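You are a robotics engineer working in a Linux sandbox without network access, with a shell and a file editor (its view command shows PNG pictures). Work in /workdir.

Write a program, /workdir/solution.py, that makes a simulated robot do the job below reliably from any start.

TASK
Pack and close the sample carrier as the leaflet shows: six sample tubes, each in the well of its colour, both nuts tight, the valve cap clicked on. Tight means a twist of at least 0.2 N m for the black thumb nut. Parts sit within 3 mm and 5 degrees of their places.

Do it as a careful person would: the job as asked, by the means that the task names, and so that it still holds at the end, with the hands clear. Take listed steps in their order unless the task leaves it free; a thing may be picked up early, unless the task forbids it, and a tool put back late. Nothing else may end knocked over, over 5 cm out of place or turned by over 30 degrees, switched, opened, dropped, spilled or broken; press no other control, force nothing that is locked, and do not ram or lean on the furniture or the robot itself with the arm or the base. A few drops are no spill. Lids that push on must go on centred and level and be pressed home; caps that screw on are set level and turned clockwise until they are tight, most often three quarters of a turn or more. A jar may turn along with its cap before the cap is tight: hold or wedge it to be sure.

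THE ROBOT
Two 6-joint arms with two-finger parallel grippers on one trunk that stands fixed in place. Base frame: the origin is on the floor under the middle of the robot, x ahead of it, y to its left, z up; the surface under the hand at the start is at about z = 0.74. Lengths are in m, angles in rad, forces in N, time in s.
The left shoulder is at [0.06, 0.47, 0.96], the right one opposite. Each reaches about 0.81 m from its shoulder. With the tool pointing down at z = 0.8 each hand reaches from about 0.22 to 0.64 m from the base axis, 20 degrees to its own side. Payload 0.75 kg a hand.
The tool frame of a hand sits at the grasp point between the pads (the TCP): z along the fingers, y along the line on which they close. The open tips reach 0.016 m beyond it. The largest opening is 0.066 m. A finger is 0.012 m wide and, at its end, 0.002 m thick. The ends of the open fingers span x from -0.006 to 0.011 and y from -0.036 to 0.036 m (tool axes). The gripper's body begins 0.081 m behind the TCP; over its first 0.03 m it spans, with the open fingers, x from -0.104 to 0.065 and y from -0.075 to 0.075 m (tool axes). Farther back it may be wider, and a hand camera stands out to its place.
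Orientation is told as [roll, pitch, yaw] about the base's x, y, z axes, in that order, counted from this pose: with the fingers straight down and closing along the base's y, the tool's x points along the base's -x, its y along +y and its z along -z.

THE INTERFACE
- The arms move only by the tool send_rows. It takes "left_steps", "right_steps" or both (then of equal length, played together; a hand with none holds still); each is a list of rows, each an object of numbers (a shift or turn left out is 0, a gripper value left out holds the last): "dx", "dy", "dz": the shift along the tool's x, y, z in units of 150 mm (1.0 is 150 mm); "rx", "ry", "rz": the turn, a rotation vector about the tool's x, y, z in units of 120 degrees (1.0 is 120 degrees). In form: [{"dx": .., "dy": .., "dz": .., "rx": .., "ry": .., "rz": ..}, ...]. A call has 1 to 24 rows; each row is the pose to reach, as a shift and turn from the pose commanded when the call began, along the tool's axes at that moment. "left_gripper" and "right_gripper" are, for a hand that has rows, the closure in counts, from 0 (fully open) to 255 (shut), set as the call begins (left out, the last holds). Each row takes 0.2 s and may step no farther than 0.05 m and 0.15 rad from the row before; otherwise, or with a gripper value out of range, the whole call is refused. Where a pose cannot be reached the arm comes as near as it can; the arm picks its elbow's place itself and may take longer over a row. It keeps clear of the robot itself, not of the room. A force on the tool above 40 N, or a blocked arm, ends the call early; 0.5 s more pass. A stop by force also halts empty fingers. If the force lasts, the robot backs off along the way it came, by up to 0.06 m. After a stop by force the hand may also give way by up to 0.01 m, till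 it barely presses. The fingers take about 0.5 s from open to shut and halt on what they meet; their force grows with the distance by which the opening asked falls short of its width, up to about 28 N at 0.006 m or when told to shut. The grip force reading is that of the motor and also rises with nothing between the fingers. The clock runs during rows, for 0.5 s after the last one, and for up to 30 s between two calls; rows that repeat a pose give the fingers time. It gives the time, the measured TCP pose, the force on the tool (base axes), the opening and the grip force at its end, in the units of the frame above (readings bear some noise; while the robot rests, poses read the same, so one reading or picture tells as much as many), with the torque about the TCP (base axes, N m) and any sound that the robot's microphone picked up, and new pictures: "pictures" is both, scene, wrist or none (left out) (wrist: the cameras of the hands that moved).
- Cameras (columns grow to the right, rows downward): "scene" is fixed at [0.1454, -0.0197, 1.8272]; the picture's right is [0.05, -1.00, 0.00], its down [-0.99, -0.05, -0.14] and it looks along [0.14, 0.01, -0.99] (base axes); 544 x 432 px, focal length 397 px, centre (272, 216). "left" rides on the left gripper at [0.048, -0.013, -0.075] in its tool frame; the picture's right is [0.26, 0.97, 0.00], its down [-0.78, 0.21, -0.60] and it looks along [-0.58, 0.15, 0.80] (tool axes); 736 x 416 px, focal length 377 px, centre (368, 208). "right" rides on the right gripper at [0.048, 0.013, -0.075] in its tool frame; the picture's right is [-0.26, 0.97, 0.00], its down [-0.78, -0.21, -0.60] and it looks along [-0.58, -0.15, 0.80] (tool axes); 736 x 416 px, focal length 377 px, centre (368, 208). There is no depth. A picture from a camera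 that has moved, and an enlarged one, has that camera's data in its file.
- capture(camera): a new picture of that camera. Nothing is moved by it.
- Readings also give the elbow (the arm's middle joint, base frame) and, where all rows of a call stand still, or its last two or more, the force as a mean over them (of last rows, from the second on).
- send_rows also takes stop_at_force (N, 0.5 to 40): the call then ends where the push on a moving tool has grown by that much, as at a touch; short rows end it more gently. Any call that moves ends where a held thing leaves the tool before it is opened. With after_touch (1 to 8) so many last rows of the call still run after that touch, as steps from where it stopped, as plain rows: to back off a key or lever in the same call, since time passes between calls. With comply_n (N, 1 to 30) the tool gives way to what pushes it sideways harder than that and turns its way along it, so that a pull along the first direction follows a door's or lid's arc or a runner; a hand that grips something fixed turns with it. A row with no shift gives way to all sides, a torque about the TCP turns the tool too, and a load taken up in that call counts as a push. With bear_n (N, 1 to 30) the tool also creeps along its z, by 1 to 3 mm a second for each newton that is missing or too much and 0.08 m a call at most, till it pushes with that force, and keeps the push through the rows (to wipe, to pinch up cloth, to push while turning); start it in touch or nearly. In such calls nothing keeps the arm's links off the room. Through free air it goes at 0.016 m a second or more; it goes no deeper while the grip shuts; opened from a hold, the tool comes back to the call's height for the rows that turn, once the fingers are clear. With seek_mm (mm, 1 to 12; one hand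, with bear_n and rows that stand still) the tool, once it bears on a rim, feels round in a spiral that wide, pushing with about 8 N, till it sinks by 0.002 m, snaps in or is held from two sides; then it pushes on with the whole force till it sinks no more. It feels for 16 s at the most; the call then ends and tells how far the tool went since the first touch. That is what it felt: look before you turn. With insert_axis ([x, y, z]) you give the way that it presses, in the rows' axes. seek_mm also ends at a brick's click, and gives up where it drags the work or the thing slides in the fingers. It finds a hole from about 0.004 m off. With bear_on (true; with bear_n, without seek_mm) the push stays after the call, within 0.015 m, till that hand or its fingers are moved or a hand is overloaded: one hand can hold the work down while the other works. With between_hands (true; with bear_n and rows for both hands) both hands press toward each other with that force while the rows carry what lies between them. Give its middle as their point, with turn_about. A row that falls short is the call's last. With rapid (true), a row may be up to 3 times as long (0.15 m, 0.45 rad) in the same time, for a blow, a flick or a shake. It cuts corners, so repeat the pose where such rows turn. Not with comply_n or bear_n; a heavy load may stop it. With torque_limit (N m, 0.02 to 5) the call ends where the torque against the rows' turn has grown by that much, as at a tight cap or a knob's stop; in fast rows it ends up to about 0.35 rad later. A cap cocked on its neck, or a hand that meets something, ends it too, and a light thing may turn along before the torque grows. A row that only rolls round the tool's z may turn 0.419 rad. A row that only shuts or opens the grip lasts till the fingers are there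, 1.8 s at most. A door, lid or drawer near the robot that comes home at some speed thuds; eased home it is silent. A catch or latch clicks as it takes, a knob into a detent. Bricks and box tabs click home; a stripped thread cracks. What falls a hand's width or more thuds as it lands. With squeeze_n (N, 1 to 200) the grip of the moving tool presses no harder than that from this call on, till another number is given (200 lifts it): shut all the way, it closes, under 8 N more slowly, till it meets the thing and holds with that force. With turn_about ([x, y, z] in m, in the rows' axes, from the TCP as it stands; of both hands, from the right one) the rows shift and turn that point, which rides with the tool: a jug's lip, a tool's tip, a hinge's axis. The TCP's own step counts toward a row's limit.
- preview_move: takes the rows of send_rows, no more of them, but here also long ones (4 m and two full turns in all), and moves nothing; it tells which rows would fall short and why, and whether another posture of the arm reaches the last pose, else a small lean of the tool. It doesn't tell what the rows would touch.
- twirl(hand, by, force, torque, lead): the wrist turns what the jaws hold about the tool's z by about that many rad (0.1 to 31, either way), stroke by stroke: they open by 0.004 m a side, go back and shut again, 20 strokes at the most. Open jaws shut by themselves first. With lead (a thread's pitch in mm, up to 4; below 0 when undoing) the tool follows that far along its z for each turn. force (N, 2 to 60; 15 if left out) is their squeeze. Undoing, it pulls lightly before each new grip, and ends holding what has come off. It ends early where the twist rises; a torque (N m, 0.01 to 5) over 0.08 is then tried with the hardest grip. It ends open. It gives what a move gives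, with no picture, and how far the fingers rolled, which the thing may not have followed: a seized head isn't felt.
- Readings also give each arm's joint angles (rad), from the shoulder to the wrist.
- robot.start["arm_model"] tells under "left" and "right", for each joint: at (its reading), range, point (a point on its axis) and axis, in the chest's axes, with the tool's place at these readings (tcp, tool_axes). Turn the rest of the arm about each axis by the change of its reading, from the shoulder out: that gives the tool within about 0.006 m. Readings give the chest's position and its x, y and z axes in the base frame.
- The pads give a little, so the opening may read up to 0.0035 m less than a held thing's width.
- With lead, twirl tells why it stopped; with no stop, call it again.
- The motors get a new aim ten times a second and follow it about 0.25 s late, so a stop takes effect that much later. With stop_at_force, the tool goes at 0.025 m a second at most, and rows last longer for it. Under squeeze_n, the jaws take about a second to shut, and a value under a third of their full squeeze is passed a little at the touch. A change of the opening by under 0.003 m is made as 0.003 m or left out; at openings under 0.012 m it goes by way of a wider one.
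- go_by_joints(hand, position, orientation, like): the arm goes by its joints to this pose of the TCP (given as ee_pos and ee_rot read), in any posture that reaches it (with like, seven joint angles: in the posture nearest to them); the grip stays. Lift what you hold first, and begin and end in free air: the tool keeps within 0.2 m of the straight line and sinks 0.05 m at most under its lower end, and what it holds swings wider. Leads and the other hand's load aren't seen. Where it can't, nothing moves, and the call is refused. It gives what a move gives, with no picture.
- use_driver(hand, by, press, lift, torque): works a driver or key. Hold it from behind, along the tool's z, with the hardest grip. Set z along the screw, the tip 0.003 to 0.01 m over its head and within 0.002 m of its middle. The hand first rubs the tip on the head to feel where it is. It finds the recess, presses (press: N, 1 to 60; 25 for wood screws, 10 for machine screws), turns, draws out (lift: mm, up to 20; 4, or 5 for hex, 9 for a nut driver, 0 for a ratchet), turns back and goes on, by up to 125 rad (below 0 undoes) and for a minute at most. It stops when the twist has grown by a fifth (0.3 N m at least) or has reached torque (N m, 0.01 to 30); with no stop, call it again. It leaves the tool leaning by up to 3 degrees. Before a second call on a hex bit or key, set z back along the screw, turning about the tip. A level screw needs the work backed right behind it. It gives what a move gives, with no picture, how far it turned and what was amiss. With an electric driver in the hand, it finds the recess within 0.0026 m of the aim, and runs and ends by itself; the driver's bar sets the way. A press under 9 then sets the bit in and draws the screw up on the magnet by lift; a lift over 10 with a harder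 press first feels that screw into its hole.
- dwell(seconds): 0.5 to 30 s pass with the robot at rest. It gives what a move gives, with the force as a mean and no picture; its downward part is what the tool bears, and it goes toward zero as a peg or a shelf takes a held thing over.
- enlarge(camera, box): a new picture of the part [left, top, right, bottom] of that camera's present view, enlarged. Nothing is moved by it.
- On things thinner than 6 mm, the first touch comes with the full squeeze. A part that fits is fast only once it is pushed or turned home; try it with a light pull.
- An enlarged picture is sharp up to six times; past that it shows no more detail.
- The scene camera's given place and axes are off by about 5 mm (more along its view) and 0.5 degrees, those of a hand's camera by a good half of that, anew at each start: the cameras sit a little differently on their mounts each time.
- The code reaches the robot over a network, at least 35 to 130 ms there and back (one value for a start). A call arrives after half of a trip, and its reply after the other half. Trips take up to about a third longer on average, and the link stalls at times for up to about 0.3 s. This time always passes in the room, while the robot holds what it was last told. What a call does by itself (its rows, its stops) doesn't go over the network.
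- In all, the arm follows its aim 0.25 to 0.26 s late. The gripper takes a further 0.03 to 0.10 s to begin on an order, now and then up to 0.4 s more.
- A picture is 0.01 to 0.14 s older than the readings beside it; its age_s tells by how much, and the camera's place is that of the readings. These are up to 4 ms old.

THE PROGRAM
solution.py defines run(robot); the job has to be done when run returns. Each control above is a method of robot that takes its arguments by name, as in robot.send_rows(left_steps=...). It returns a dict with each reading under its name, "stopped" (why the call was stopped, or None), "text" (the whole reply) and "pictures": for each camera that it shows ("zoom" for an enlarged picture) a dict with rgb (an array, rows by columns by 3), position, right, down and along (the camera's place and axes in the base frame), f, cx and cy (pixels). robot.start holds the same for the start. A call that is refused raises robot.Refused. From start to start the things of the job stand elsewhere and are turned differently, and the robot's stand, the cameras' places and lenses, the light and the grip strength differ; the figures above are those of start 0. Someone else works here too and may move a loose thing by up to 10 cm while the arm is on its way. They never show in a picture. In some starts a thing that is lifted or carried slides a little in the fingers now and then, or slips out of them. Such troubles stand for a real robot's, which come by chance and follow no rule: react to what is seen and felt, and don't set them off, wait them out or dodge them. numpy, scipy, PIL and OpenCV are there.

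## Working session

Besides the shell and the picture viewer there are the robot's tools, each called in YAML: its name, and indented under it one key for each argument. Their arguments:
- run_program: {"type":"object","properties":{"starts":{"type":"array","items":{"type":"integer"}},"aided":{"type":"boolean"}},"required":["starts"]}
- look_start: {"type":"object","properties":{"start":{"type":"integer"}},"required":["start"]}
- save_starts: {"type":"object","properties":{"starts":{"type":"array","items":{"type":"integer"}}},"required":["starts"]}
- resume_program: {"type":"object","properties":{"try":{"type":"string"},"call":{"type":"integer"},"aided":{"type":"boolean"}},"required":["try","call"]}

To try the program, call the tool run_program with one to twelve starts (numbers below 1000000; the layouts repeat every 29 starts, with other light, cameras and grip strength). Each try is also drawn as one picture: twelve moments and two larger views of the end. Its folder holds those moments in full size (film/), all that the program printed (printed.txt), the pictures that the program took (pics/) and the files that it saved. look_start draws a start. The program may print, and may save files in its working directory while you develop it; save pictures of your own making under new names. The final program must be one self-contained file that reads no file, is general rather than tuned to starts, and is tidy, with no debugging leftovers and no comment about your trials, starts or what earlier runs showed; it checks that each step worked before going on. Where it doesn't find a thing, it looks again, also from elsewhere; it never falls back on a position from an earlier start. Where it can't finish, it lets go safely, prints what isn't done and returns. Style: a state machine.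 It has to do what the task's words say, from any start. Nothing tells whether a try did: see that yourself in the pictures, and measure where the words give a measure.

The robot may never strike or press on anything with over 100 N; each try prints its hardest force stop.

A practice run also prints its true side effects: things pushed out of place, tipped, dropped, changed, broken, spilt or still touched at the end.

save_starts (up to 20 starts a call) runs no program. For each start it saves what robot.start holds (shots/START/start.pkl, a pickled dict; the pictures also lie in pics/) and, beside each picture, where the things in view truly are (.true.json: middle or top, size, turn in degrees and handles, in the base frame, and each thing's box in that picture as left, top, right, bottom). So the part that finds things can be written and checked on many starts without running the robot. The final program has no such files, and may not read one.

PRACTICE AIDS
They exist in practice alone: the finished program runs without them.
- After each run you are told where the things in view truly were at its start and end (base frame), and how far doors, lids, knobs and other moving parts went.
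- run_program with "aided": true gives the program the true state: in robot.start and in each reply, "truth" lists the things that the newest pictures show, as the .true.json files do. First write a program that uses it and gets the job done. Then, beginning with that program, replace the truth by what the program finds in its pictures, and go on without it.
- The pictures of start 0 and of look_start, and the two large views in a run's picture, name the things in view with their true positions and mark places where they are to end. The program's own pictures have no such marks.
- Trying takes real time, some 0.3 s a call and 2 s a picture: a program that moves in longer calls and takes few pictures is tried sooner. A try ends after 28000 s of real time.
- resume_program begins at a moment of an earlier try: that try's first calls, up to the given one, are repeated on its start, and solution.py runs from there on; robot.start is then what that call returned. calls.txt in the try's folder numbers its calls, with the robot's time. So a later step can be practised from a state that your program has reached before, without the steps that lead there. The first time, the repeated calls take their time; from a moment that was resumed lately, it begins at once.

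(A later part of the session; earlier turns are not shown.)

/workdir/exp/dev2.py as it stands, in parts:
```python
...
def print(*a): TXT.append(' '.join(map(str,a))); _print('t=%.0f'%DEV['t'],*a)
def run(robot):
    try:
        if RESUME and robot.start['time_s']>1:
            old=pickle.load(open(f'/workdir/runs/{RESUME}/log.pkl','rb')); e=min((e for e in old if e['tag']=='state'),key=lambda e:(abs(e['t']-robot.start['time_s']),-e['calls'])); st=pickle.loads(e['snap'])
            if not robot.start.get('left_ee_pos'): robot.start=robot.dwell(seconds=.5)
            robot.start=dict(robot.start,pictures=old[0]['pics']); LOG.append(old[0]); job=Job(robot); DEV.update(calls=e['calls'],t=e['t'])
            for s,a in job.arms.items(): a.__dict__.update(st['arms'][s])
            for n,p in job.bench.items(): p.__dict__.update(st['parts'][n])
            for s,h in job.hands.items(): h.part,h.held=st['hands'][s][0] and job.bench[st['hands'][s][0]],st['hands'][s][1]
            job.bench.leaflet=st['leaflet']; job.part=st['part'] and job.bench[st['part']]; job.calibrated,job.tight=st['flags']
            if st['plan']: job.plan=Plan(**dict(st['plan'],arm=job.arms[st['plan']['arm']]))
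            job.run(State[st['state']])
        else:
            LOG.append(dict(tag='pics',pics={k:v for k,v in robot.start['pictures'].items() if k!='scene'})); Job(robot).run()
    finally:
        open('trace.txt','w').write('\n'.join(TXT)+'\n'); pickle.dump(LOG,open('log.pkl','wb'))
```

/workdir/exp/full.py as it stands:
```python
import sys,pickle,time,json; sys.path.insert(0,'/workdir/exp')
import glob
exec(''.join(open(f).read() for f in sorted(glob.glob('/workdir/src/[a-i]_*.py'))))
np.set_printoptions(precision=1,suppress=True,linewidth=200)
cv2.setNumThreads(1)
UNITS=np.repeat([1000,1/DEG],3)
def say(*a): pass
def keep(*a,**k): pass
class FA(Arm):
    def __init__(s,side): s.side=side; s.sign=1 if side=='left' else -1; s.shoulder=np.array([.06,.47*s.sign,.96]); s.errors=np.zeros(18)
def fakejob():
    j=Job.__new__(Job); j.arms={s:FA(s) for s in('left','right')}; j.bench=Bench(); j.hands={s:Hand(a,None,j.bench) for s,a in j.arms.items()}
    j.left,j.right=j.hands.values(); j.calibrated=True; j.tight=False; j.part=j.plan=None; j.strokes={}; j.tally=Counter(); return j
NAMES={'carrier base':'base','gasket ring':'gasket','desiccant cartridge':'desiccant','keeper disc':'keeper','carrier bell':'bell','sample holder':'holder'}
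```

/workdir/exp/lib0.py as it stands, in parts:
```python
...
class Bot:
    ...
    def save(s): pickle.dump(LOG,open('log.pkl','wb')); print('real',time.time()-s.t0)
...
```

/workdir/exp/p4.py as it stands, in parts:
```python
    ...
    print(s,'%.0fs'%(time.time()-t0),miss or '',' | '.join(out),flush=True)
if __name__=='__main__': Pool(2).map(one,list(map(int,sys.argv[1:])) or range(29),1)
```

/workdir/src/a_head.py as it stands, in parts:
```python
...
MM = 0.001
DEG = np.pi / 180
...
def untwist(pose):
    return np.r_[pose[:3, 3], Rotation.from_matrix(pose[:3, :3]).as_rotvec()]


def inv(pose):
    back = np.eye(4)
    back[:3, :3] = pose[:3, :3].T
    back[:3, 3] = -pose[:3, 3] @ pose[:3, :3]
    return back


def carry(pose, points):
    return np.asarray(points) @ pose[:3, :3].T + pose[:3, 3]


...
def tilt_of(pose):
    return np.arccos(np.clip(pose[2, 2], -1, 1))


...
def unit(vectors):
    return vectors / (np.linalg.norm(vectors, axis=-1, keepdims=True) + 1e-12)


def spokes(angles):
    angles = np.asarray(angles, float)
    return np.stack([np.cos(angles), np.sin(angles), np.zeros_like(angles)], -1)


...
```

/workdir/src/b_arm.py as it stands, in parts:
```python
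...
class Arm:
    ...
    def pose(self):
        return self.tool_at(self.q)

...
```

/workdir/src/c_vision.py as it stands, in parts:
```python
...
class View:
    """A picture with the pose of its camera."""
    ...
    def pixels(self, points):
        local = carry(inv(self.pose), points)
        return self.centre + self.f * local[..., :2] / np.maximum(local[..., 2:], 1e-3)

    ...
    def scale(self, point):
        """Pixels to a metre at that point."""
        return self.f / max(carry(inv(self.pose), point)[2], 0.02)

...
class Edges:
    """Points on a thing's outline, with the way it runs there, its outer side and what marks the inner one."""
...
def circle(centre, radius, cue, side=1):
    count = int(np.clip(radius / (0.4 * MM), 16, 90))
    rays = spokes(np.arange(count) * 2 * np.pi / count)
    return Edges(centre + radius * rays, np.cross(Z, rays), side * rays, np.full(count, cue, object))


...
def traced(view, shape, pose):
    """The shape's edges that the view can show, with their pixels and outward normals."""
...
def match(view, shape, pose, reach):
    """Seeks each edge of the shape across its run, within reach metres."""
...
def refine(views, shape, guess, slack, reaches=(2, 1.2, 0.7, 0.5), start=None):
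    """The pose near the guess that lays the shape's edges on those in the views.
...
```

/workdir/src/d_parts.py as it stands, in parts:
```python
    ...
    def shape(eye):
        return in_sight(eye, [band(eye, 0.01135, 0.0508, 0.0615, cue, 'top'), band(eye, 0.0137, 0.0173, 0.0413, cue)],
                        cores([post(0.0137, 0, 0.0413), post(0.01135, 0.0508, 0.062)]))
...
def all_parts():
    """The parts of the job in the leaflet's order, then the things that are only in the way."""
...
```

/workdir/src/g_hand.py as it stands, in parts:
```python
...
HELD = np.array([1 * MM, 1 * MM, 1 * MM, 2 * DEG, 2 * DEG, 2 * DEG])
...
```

View /workdir/v/b.png

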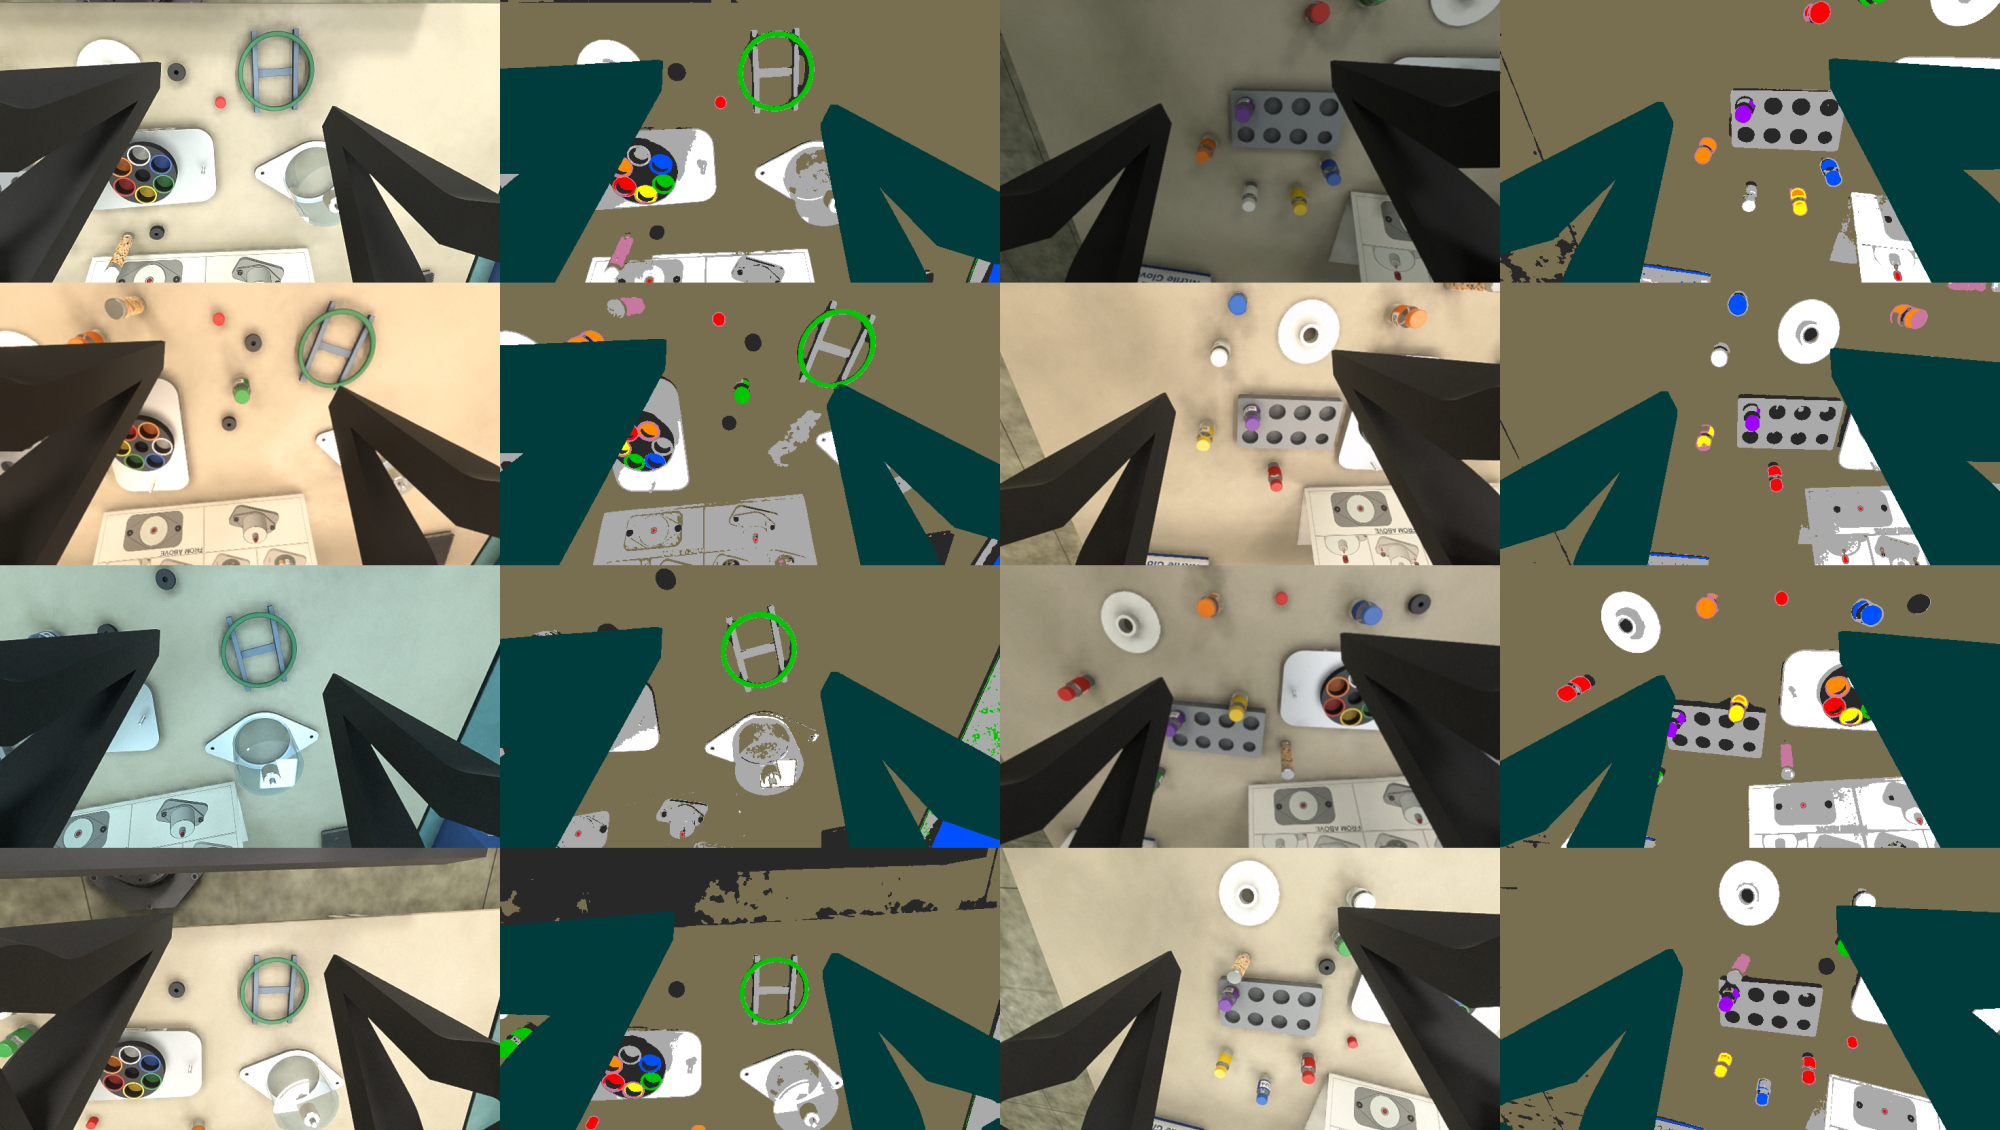

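View /workdir/v/a.png

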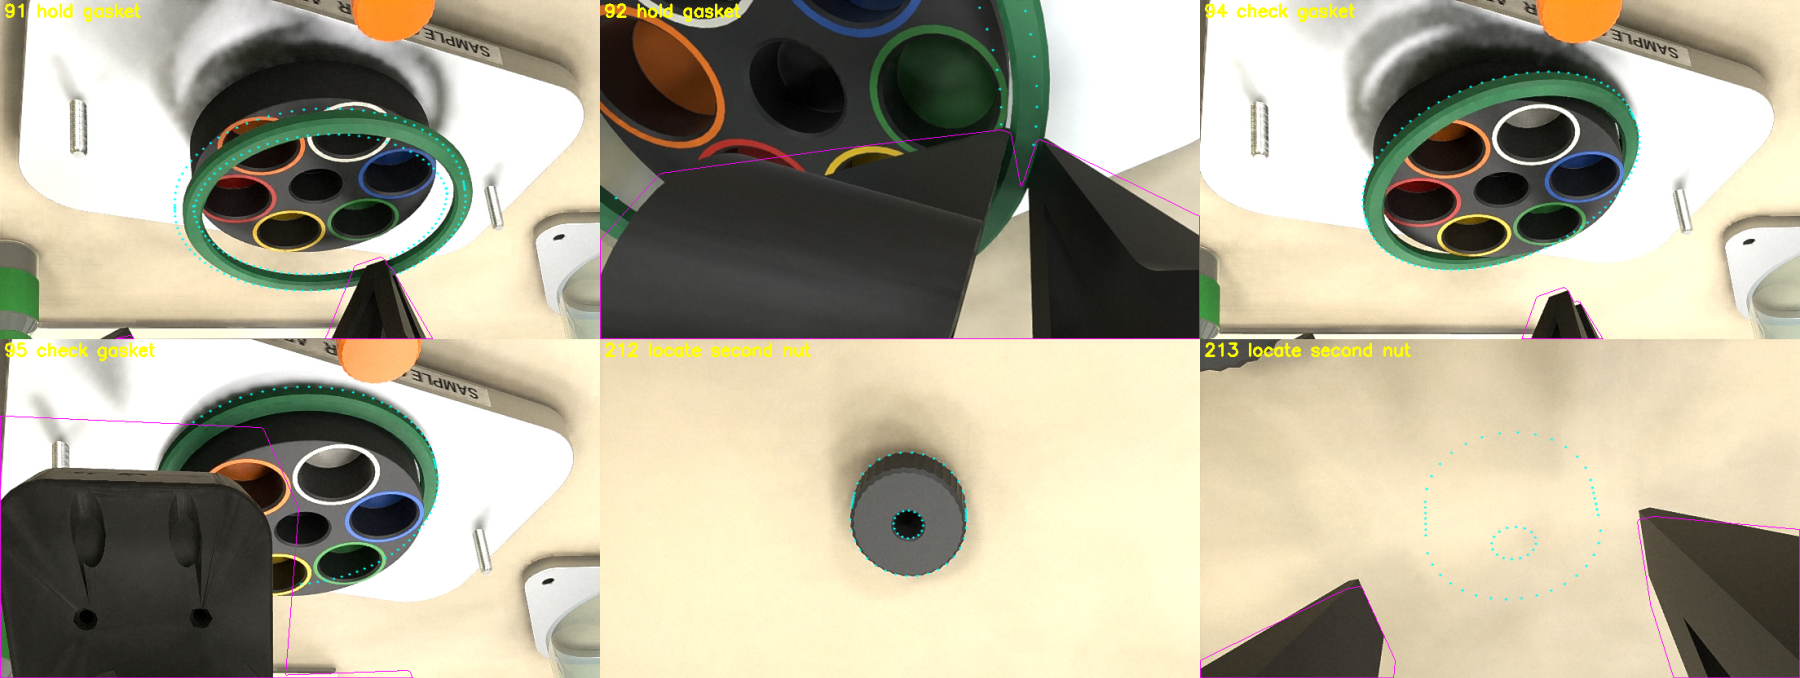

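```bash
cd /workdir/exp; cat > show.py <<'E'
# usage: show.py run[,run] filter [cols] [max]; filter is a python expr on e,i,tag,name
from full import *
from PIL import Image
class E(dict):
    def __missing__(e,k):
        if k!='v': raise KeyError(k)
        rgb=cv2.imdecode(e['jpg'],1); rgb=rgb[...,::-1] if e.get('bgr') else rgb; v=View(dict(rgb=rgb,f=e['f'],cx=e['c'][0],cy=e['c'][1]),e['pose'].copy())
        v.hidden=np.unpackbits(e['hidden'])[:v.hidden.size].reshape(v.hidden.shape).astype(np.float32); e['v']=v; return v
def load(run):
    run=glob.glob(f'/workdir/runs/*{run}')[-1] if '_' not in run else '/workdir/runs/'+run
    return [E(e,i=i,run=run[-3:]) for i,e in enumerate(pickle.load(open(run+'/log.pkl','rb')))]
def draw(v,sets):
    im=np.clip(v.rgb,0,255).astype(np.uint8).copy()
    for uv,c in sets:
        for u in uv:
            if np.isfinite(u).all() and abs(u).max()<5000: cv2.circle(im,(int(round(u[0]*16)),int(round(u[1]*16))),18,c,-1,cv2.LINE_AA,4)
    return im
def sheet(ims,n,f='/workdir/v/a.png',W=1800):
    h=max(i.shape[0] for i in ims);w=max(i.shape[1] for i in ims); M=np.zeros((h*((len(ims)+n-1)//n),w*n,3),np.uint8)
    for k,i in enumerate(ims): M[k//n*h:k//n*h+i.shape[0],k%n*w:k%n*w+i.shape[1]]=i
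    if M.shape[1]>W: M=cv2.resize(M,None,fx=W/M.shape[1],fy=W/M.shape[1],interpolation=cv2.INTER_AREA)
    Image.fromarray(M).save(f)
P={p.name:p.shape for p in all_parts()}; P.update(carrier=carrier_shape,knob=knob_shape)
def over(e,fit=None):
    v=e['v']; sets=[]; fit=e.get('fit') if fit is None else fit
    if fit is not None and P[e['name']]:
        sh=seated_gasket_shape if (e['tag'],e['name'])==('check','gasket') else P[e['name']]; sets=[(traced(v,sh,fit)[1],(0,255,255))]
    im=draw(v,sets)
    cs,_=cv2.findContours(np.uint8(v.hidden>0),cv2.RETR_LIST,cv2.CHAIN_APPROX_SIMPLE); cv2.drawContours(im,cs,-1,(255,0,255),1)
    cv2.putText(im,f"{e['run']} #{e['i']} {e['tag']} {e.get('name','')}",(5,20),0,.7,(255,0,0),2); return im
if __name__=='__main__':
    ims=[]
    for run in sys.argv[1].split(','):
        L=load(run)
        for i,e in enumerate(L):
            tag=e['tag']; name=e.get('name',''); n=len(L); r=e['run']
            if 'jpg' in e and len(ims)<40 and eval(sys.argv[2]): ims.append(over(e))
    print(len(ims)); c=int(sys.argv[3]) if len(sys.argv)>3 else 3; sheet(ims[:int(sys.argv[4]) if len(sys.argv)>4 else 12],c,W=min(1800,520*c))
E
python3 show.py 152,153 "name=='gasket' and tag in('hold','check')" 4
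```

```text
10
```

View /workdir/v/a.png

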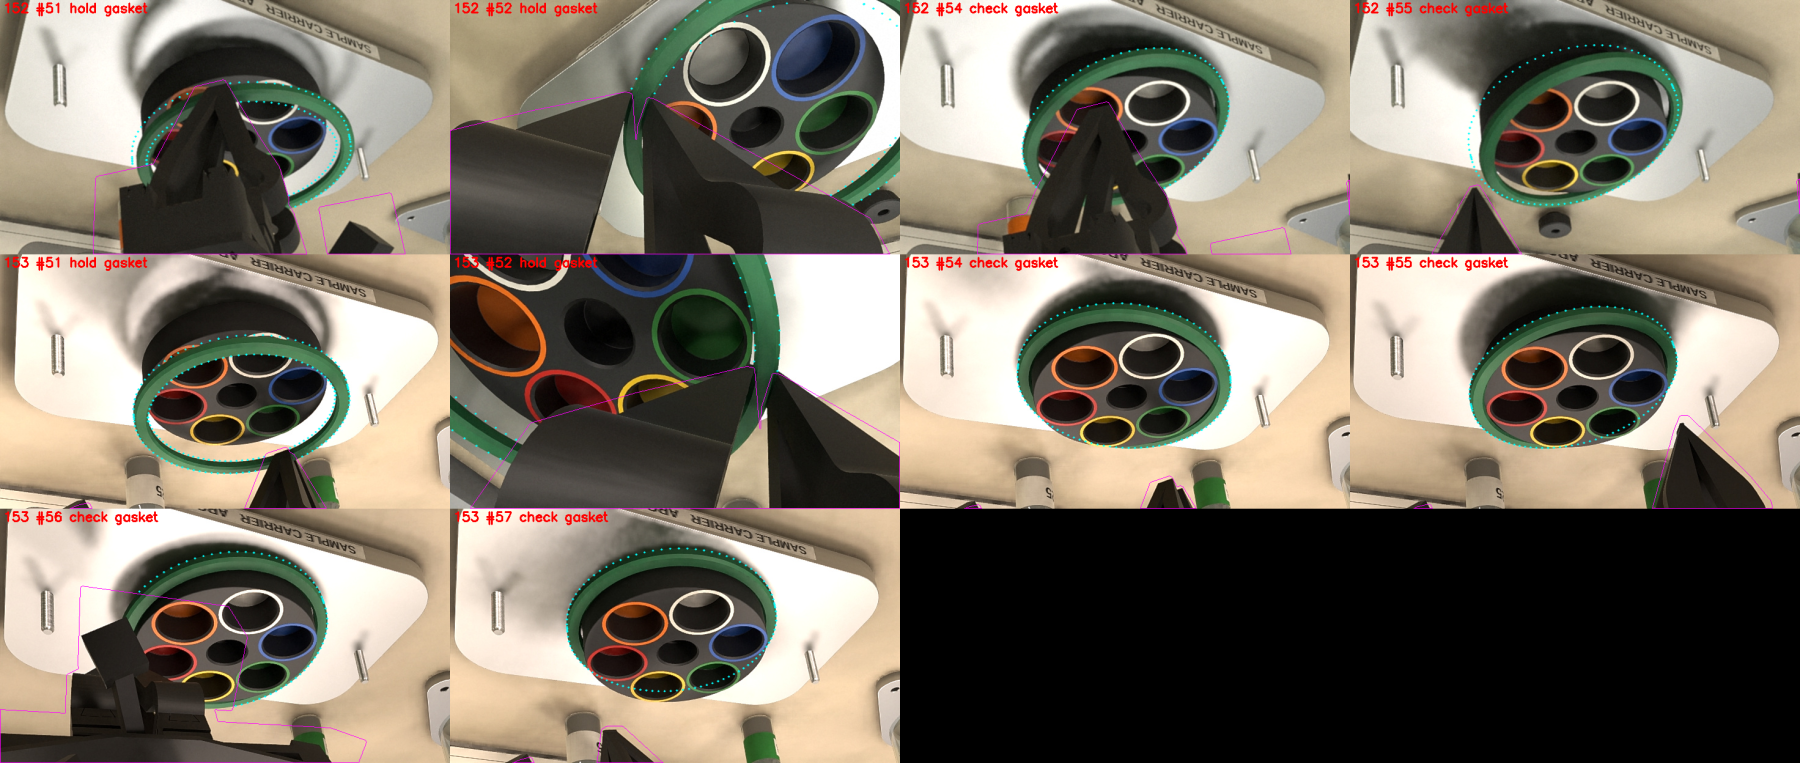

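```bash
cd /workdir/exp; cat > g1.py <<'E'
from show import *
for r in ('145','147','152','153'):
    L=load(r); H=[e for e in L if e['tag']=='hold' and e['name']=='gasket']; vs=[e['v'] for e in H]; g=H[0]['guess']
    for sl,re in ((HELD,(2,1.2,.7,.5)),(np.r_[3*MM,MM,4*MM,4*DEG,2*DEG,DEG],(6,4,3,2,1.2,.7,.5)),(np.r_[[4*MM]*3,[5*DEG]*3],(8,6,4,3,2,1.2,.7,.5,.5))):
        f=refine(vs,gasket_shape,g,sl,re); print(r,untwist(inv(g)@f.pose)*UNITS,round(f.support,2),[round(refine([v],gasket_shape,f.pose,[1e-6]*6,(.5,)).support,2) for v in vs])
    print('  tool in ring frame',carry(inv(g),vs[1].eye)*1000, 'world shift',(f.pose-g)[:3,3]*1000,'tilt',tilt_of(g)/DEG,tilt_of(f.pose)/DEG)
    for e in H: e['fit']=f.pose
    globals().setdefault('ims',[]).extend(over(e) for e in H)
sheet(ims,4)
E
python3 g1.py
```

```text
145 [-1.8 -0.5  1.3  1.1  1.2  0. ] 0.17 [np.float32(0.17), np.float32(0.19)]
145 [-4.   1.5  1.7 -0.5 -0.6  0. ] 0.54 [np.float32(0.52), np.float32(0.99)]
145 [-4.   1.5  1.6 -0.6 -0.2 -0.6] 0.54 [np.float32(0.49), np.float32(0.96)]
  tool in ring frame [-37.7  51.4  91.6] world shift [-2.7  3.4  1.6] tilt 0.17980101626963815 0.8142621943061596
147 [-3.7  0.1  0.7  0.2 -1.   0. ] 0.42 [np.float32(0.42), np.float32(0.64)]
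147 [-4.2 -0.   0.4  0.1 -0.4 -0. ] 0.56 [np.float32(0.54), np.float32(0.68)]
147 [-4.2 -0.   0.4  0.2 -0.4 -0.8] 0.57 [np.float32(0.52), np.float32(0.73)]
  tool in ring frame [-56.2  35.4  95.5] world shift [-3.2  2.7  0.4] tilt 0.1900228051573791 0.5230996375567973
152 [-3.7  1.1  1.  -0.  -0.  -0. ] 0.33 [np.float32(0.3), np.float32(0.4)]
152 [-4.3  1.7  1.3 -0.3 -1.2  0. ] 0.58 [np.float32(0.51), np.float32(0.71)]
152 [-4.3  1.8  1.3 -0.1 -0.9  0.1] 0.5 [np.float32(0.39), np.float32(0.73)]
  tool in ring frame [-70.  -48.6  94.2] world shift [-2.8  3.8  1.3] tilt 0.22479321705144217 0.855556257848035
153 [-1.   1.7  0.9 -0.1 -0.3 -0. ] 0.53 [np.float32(0.48), np.float32(0.76)]
153 [-0.8  1.7  1.5 -0.6 -0.4 -0. ] 0.52 [np.float32(0.48), np.float32(0.83)]
153 [-0.9  1.7  1.5 -0.6 -0.4 -1.2] 0.53 [np.float32(0.47), np.float32(0.84)]
  tool in ring frame [-22.6  63.3  94.5] world shift [-0.5  1.8  1.5] tilt 0.31256605800747483 0.937972111434219
```

View /workdir/v/a.png

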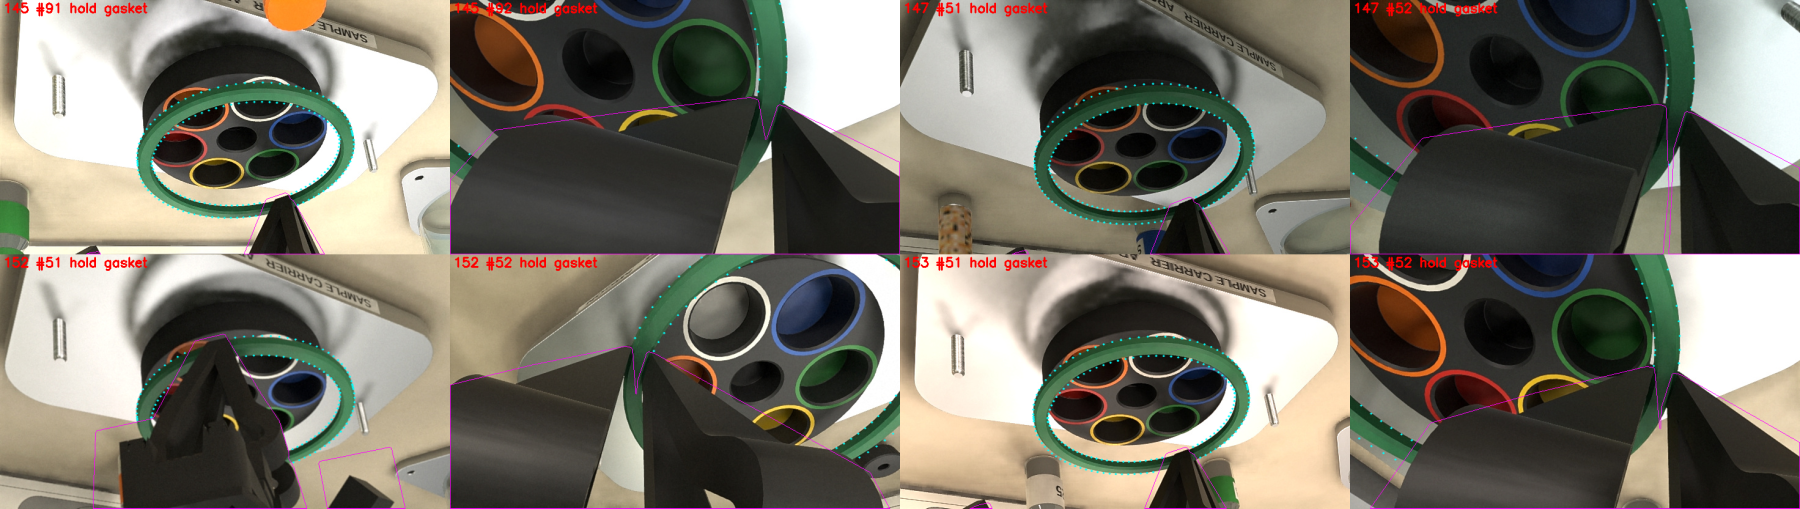

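```bash
cd /workdir/exp; cat > g2.py <<'E'
from show import *
from scipy.optimize import minimize
def mk(R,a,b,c):
    def shape(eye):
        rays=spokes(np.arange(90)*4*DEG); core=R*rays+Z*.003; along=np.cross(Z,rays); n=unit(np.cross(along,eye-core))
        out=np.r_[n,-n]; rays=np.r_[rays,rays]
        pts=np.r_[core,core]+c*out+(a-c)*rays*np.tanh(20*(out*rays).sum(1,keepdims=True))+(b-c)*Z*np.tanh(20*out[:,2:])
        return Edges(pts,np.r_[along,along],out,np.full(180,'green',object))
    return shape
D=[]
for r in ('145','147','152','153'):
    L=load(r); H=[e for e in L if e['tag']=='hold' and e['name']=='gasket']; vs=[e['v'] for e in H]; g=H[0]['guess']
    f=refine(vs,gasket_shape,g,np.r_[3*MM,MM,4*MM,4*DEG,2*DEG,DEG],(6,4,3,2,1.2,.7,.5)); D.append((vs,f.pose,g))
    e=[e for e in L if e['tag']=='locate' and e['name']=='gasket'][0]; D.append(([e['v']],e['fit'],None))
def cost(x,show=0):
    sh=mk(*x*MM); tot=0
    for vs,p,g in D:
        f=refine(vs,sh,p,np.r_[3*MM,3*MM,3*MM if g is not None else .3*MM,2*DEG,2*DEG,DEG],(1.2,.7))
        for v in vs:
            pts,t,n,w,span=match(v,sh,f.pose,1*MM); m=((t-v.pixels(carry(f.pose,pts)))*n).sum(1)/v.scale(f.pose[:3,3])*1000
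            tot+=(w*np.minimum(abs(m),.5)).sum()/w.sum()
        if show: print(round(f.support,2),(f.pose-p)[:3,3]*1000,g is not None and untwist(inv(g)@f.pose)*UNITS)
    return tot
r=minimize(cost,np.array([56.2,3.6,3.,1.5]),method='Nelder-Mead',options=dict(maxfev=90,initial_simplex=np.array([56.2,3.6,3.,1.5])+np.r_[np.zeros((1,4)),np.diag([.3,.3,.3,.7])]))
print(r.x.round(2).tolist(),r.fun); cost(r.x,1)
E
python3 g2.py
```

```text
[56.22, 3.72, 2.98, 2.17] 1.3990904325789537
0.93 [-0.2  0.1  0.1] [-4.3  1.5  1.7 -0.  -0.3  0. ]
0.87 [0.1 0.  0.7] False
0.84 [-0.1 -0.   0.6] [-4.2 -0.1  1.   0.2 -0.4 -0. ]
0.86 [0.1 0.  0.7] False
0.78 [-0.2  0.   0.1] [-4.4  1.6  1.4 -0.3 -0.2  0. ]
0.94 [ 0.1 -0.   0.6] False
0.85 [-0.3  0.1 -0. ] [-1.2  1.7  1.5 -0.1 -0.3  0. ]
0.93 [ 0.1 -0.   0.6] False
```

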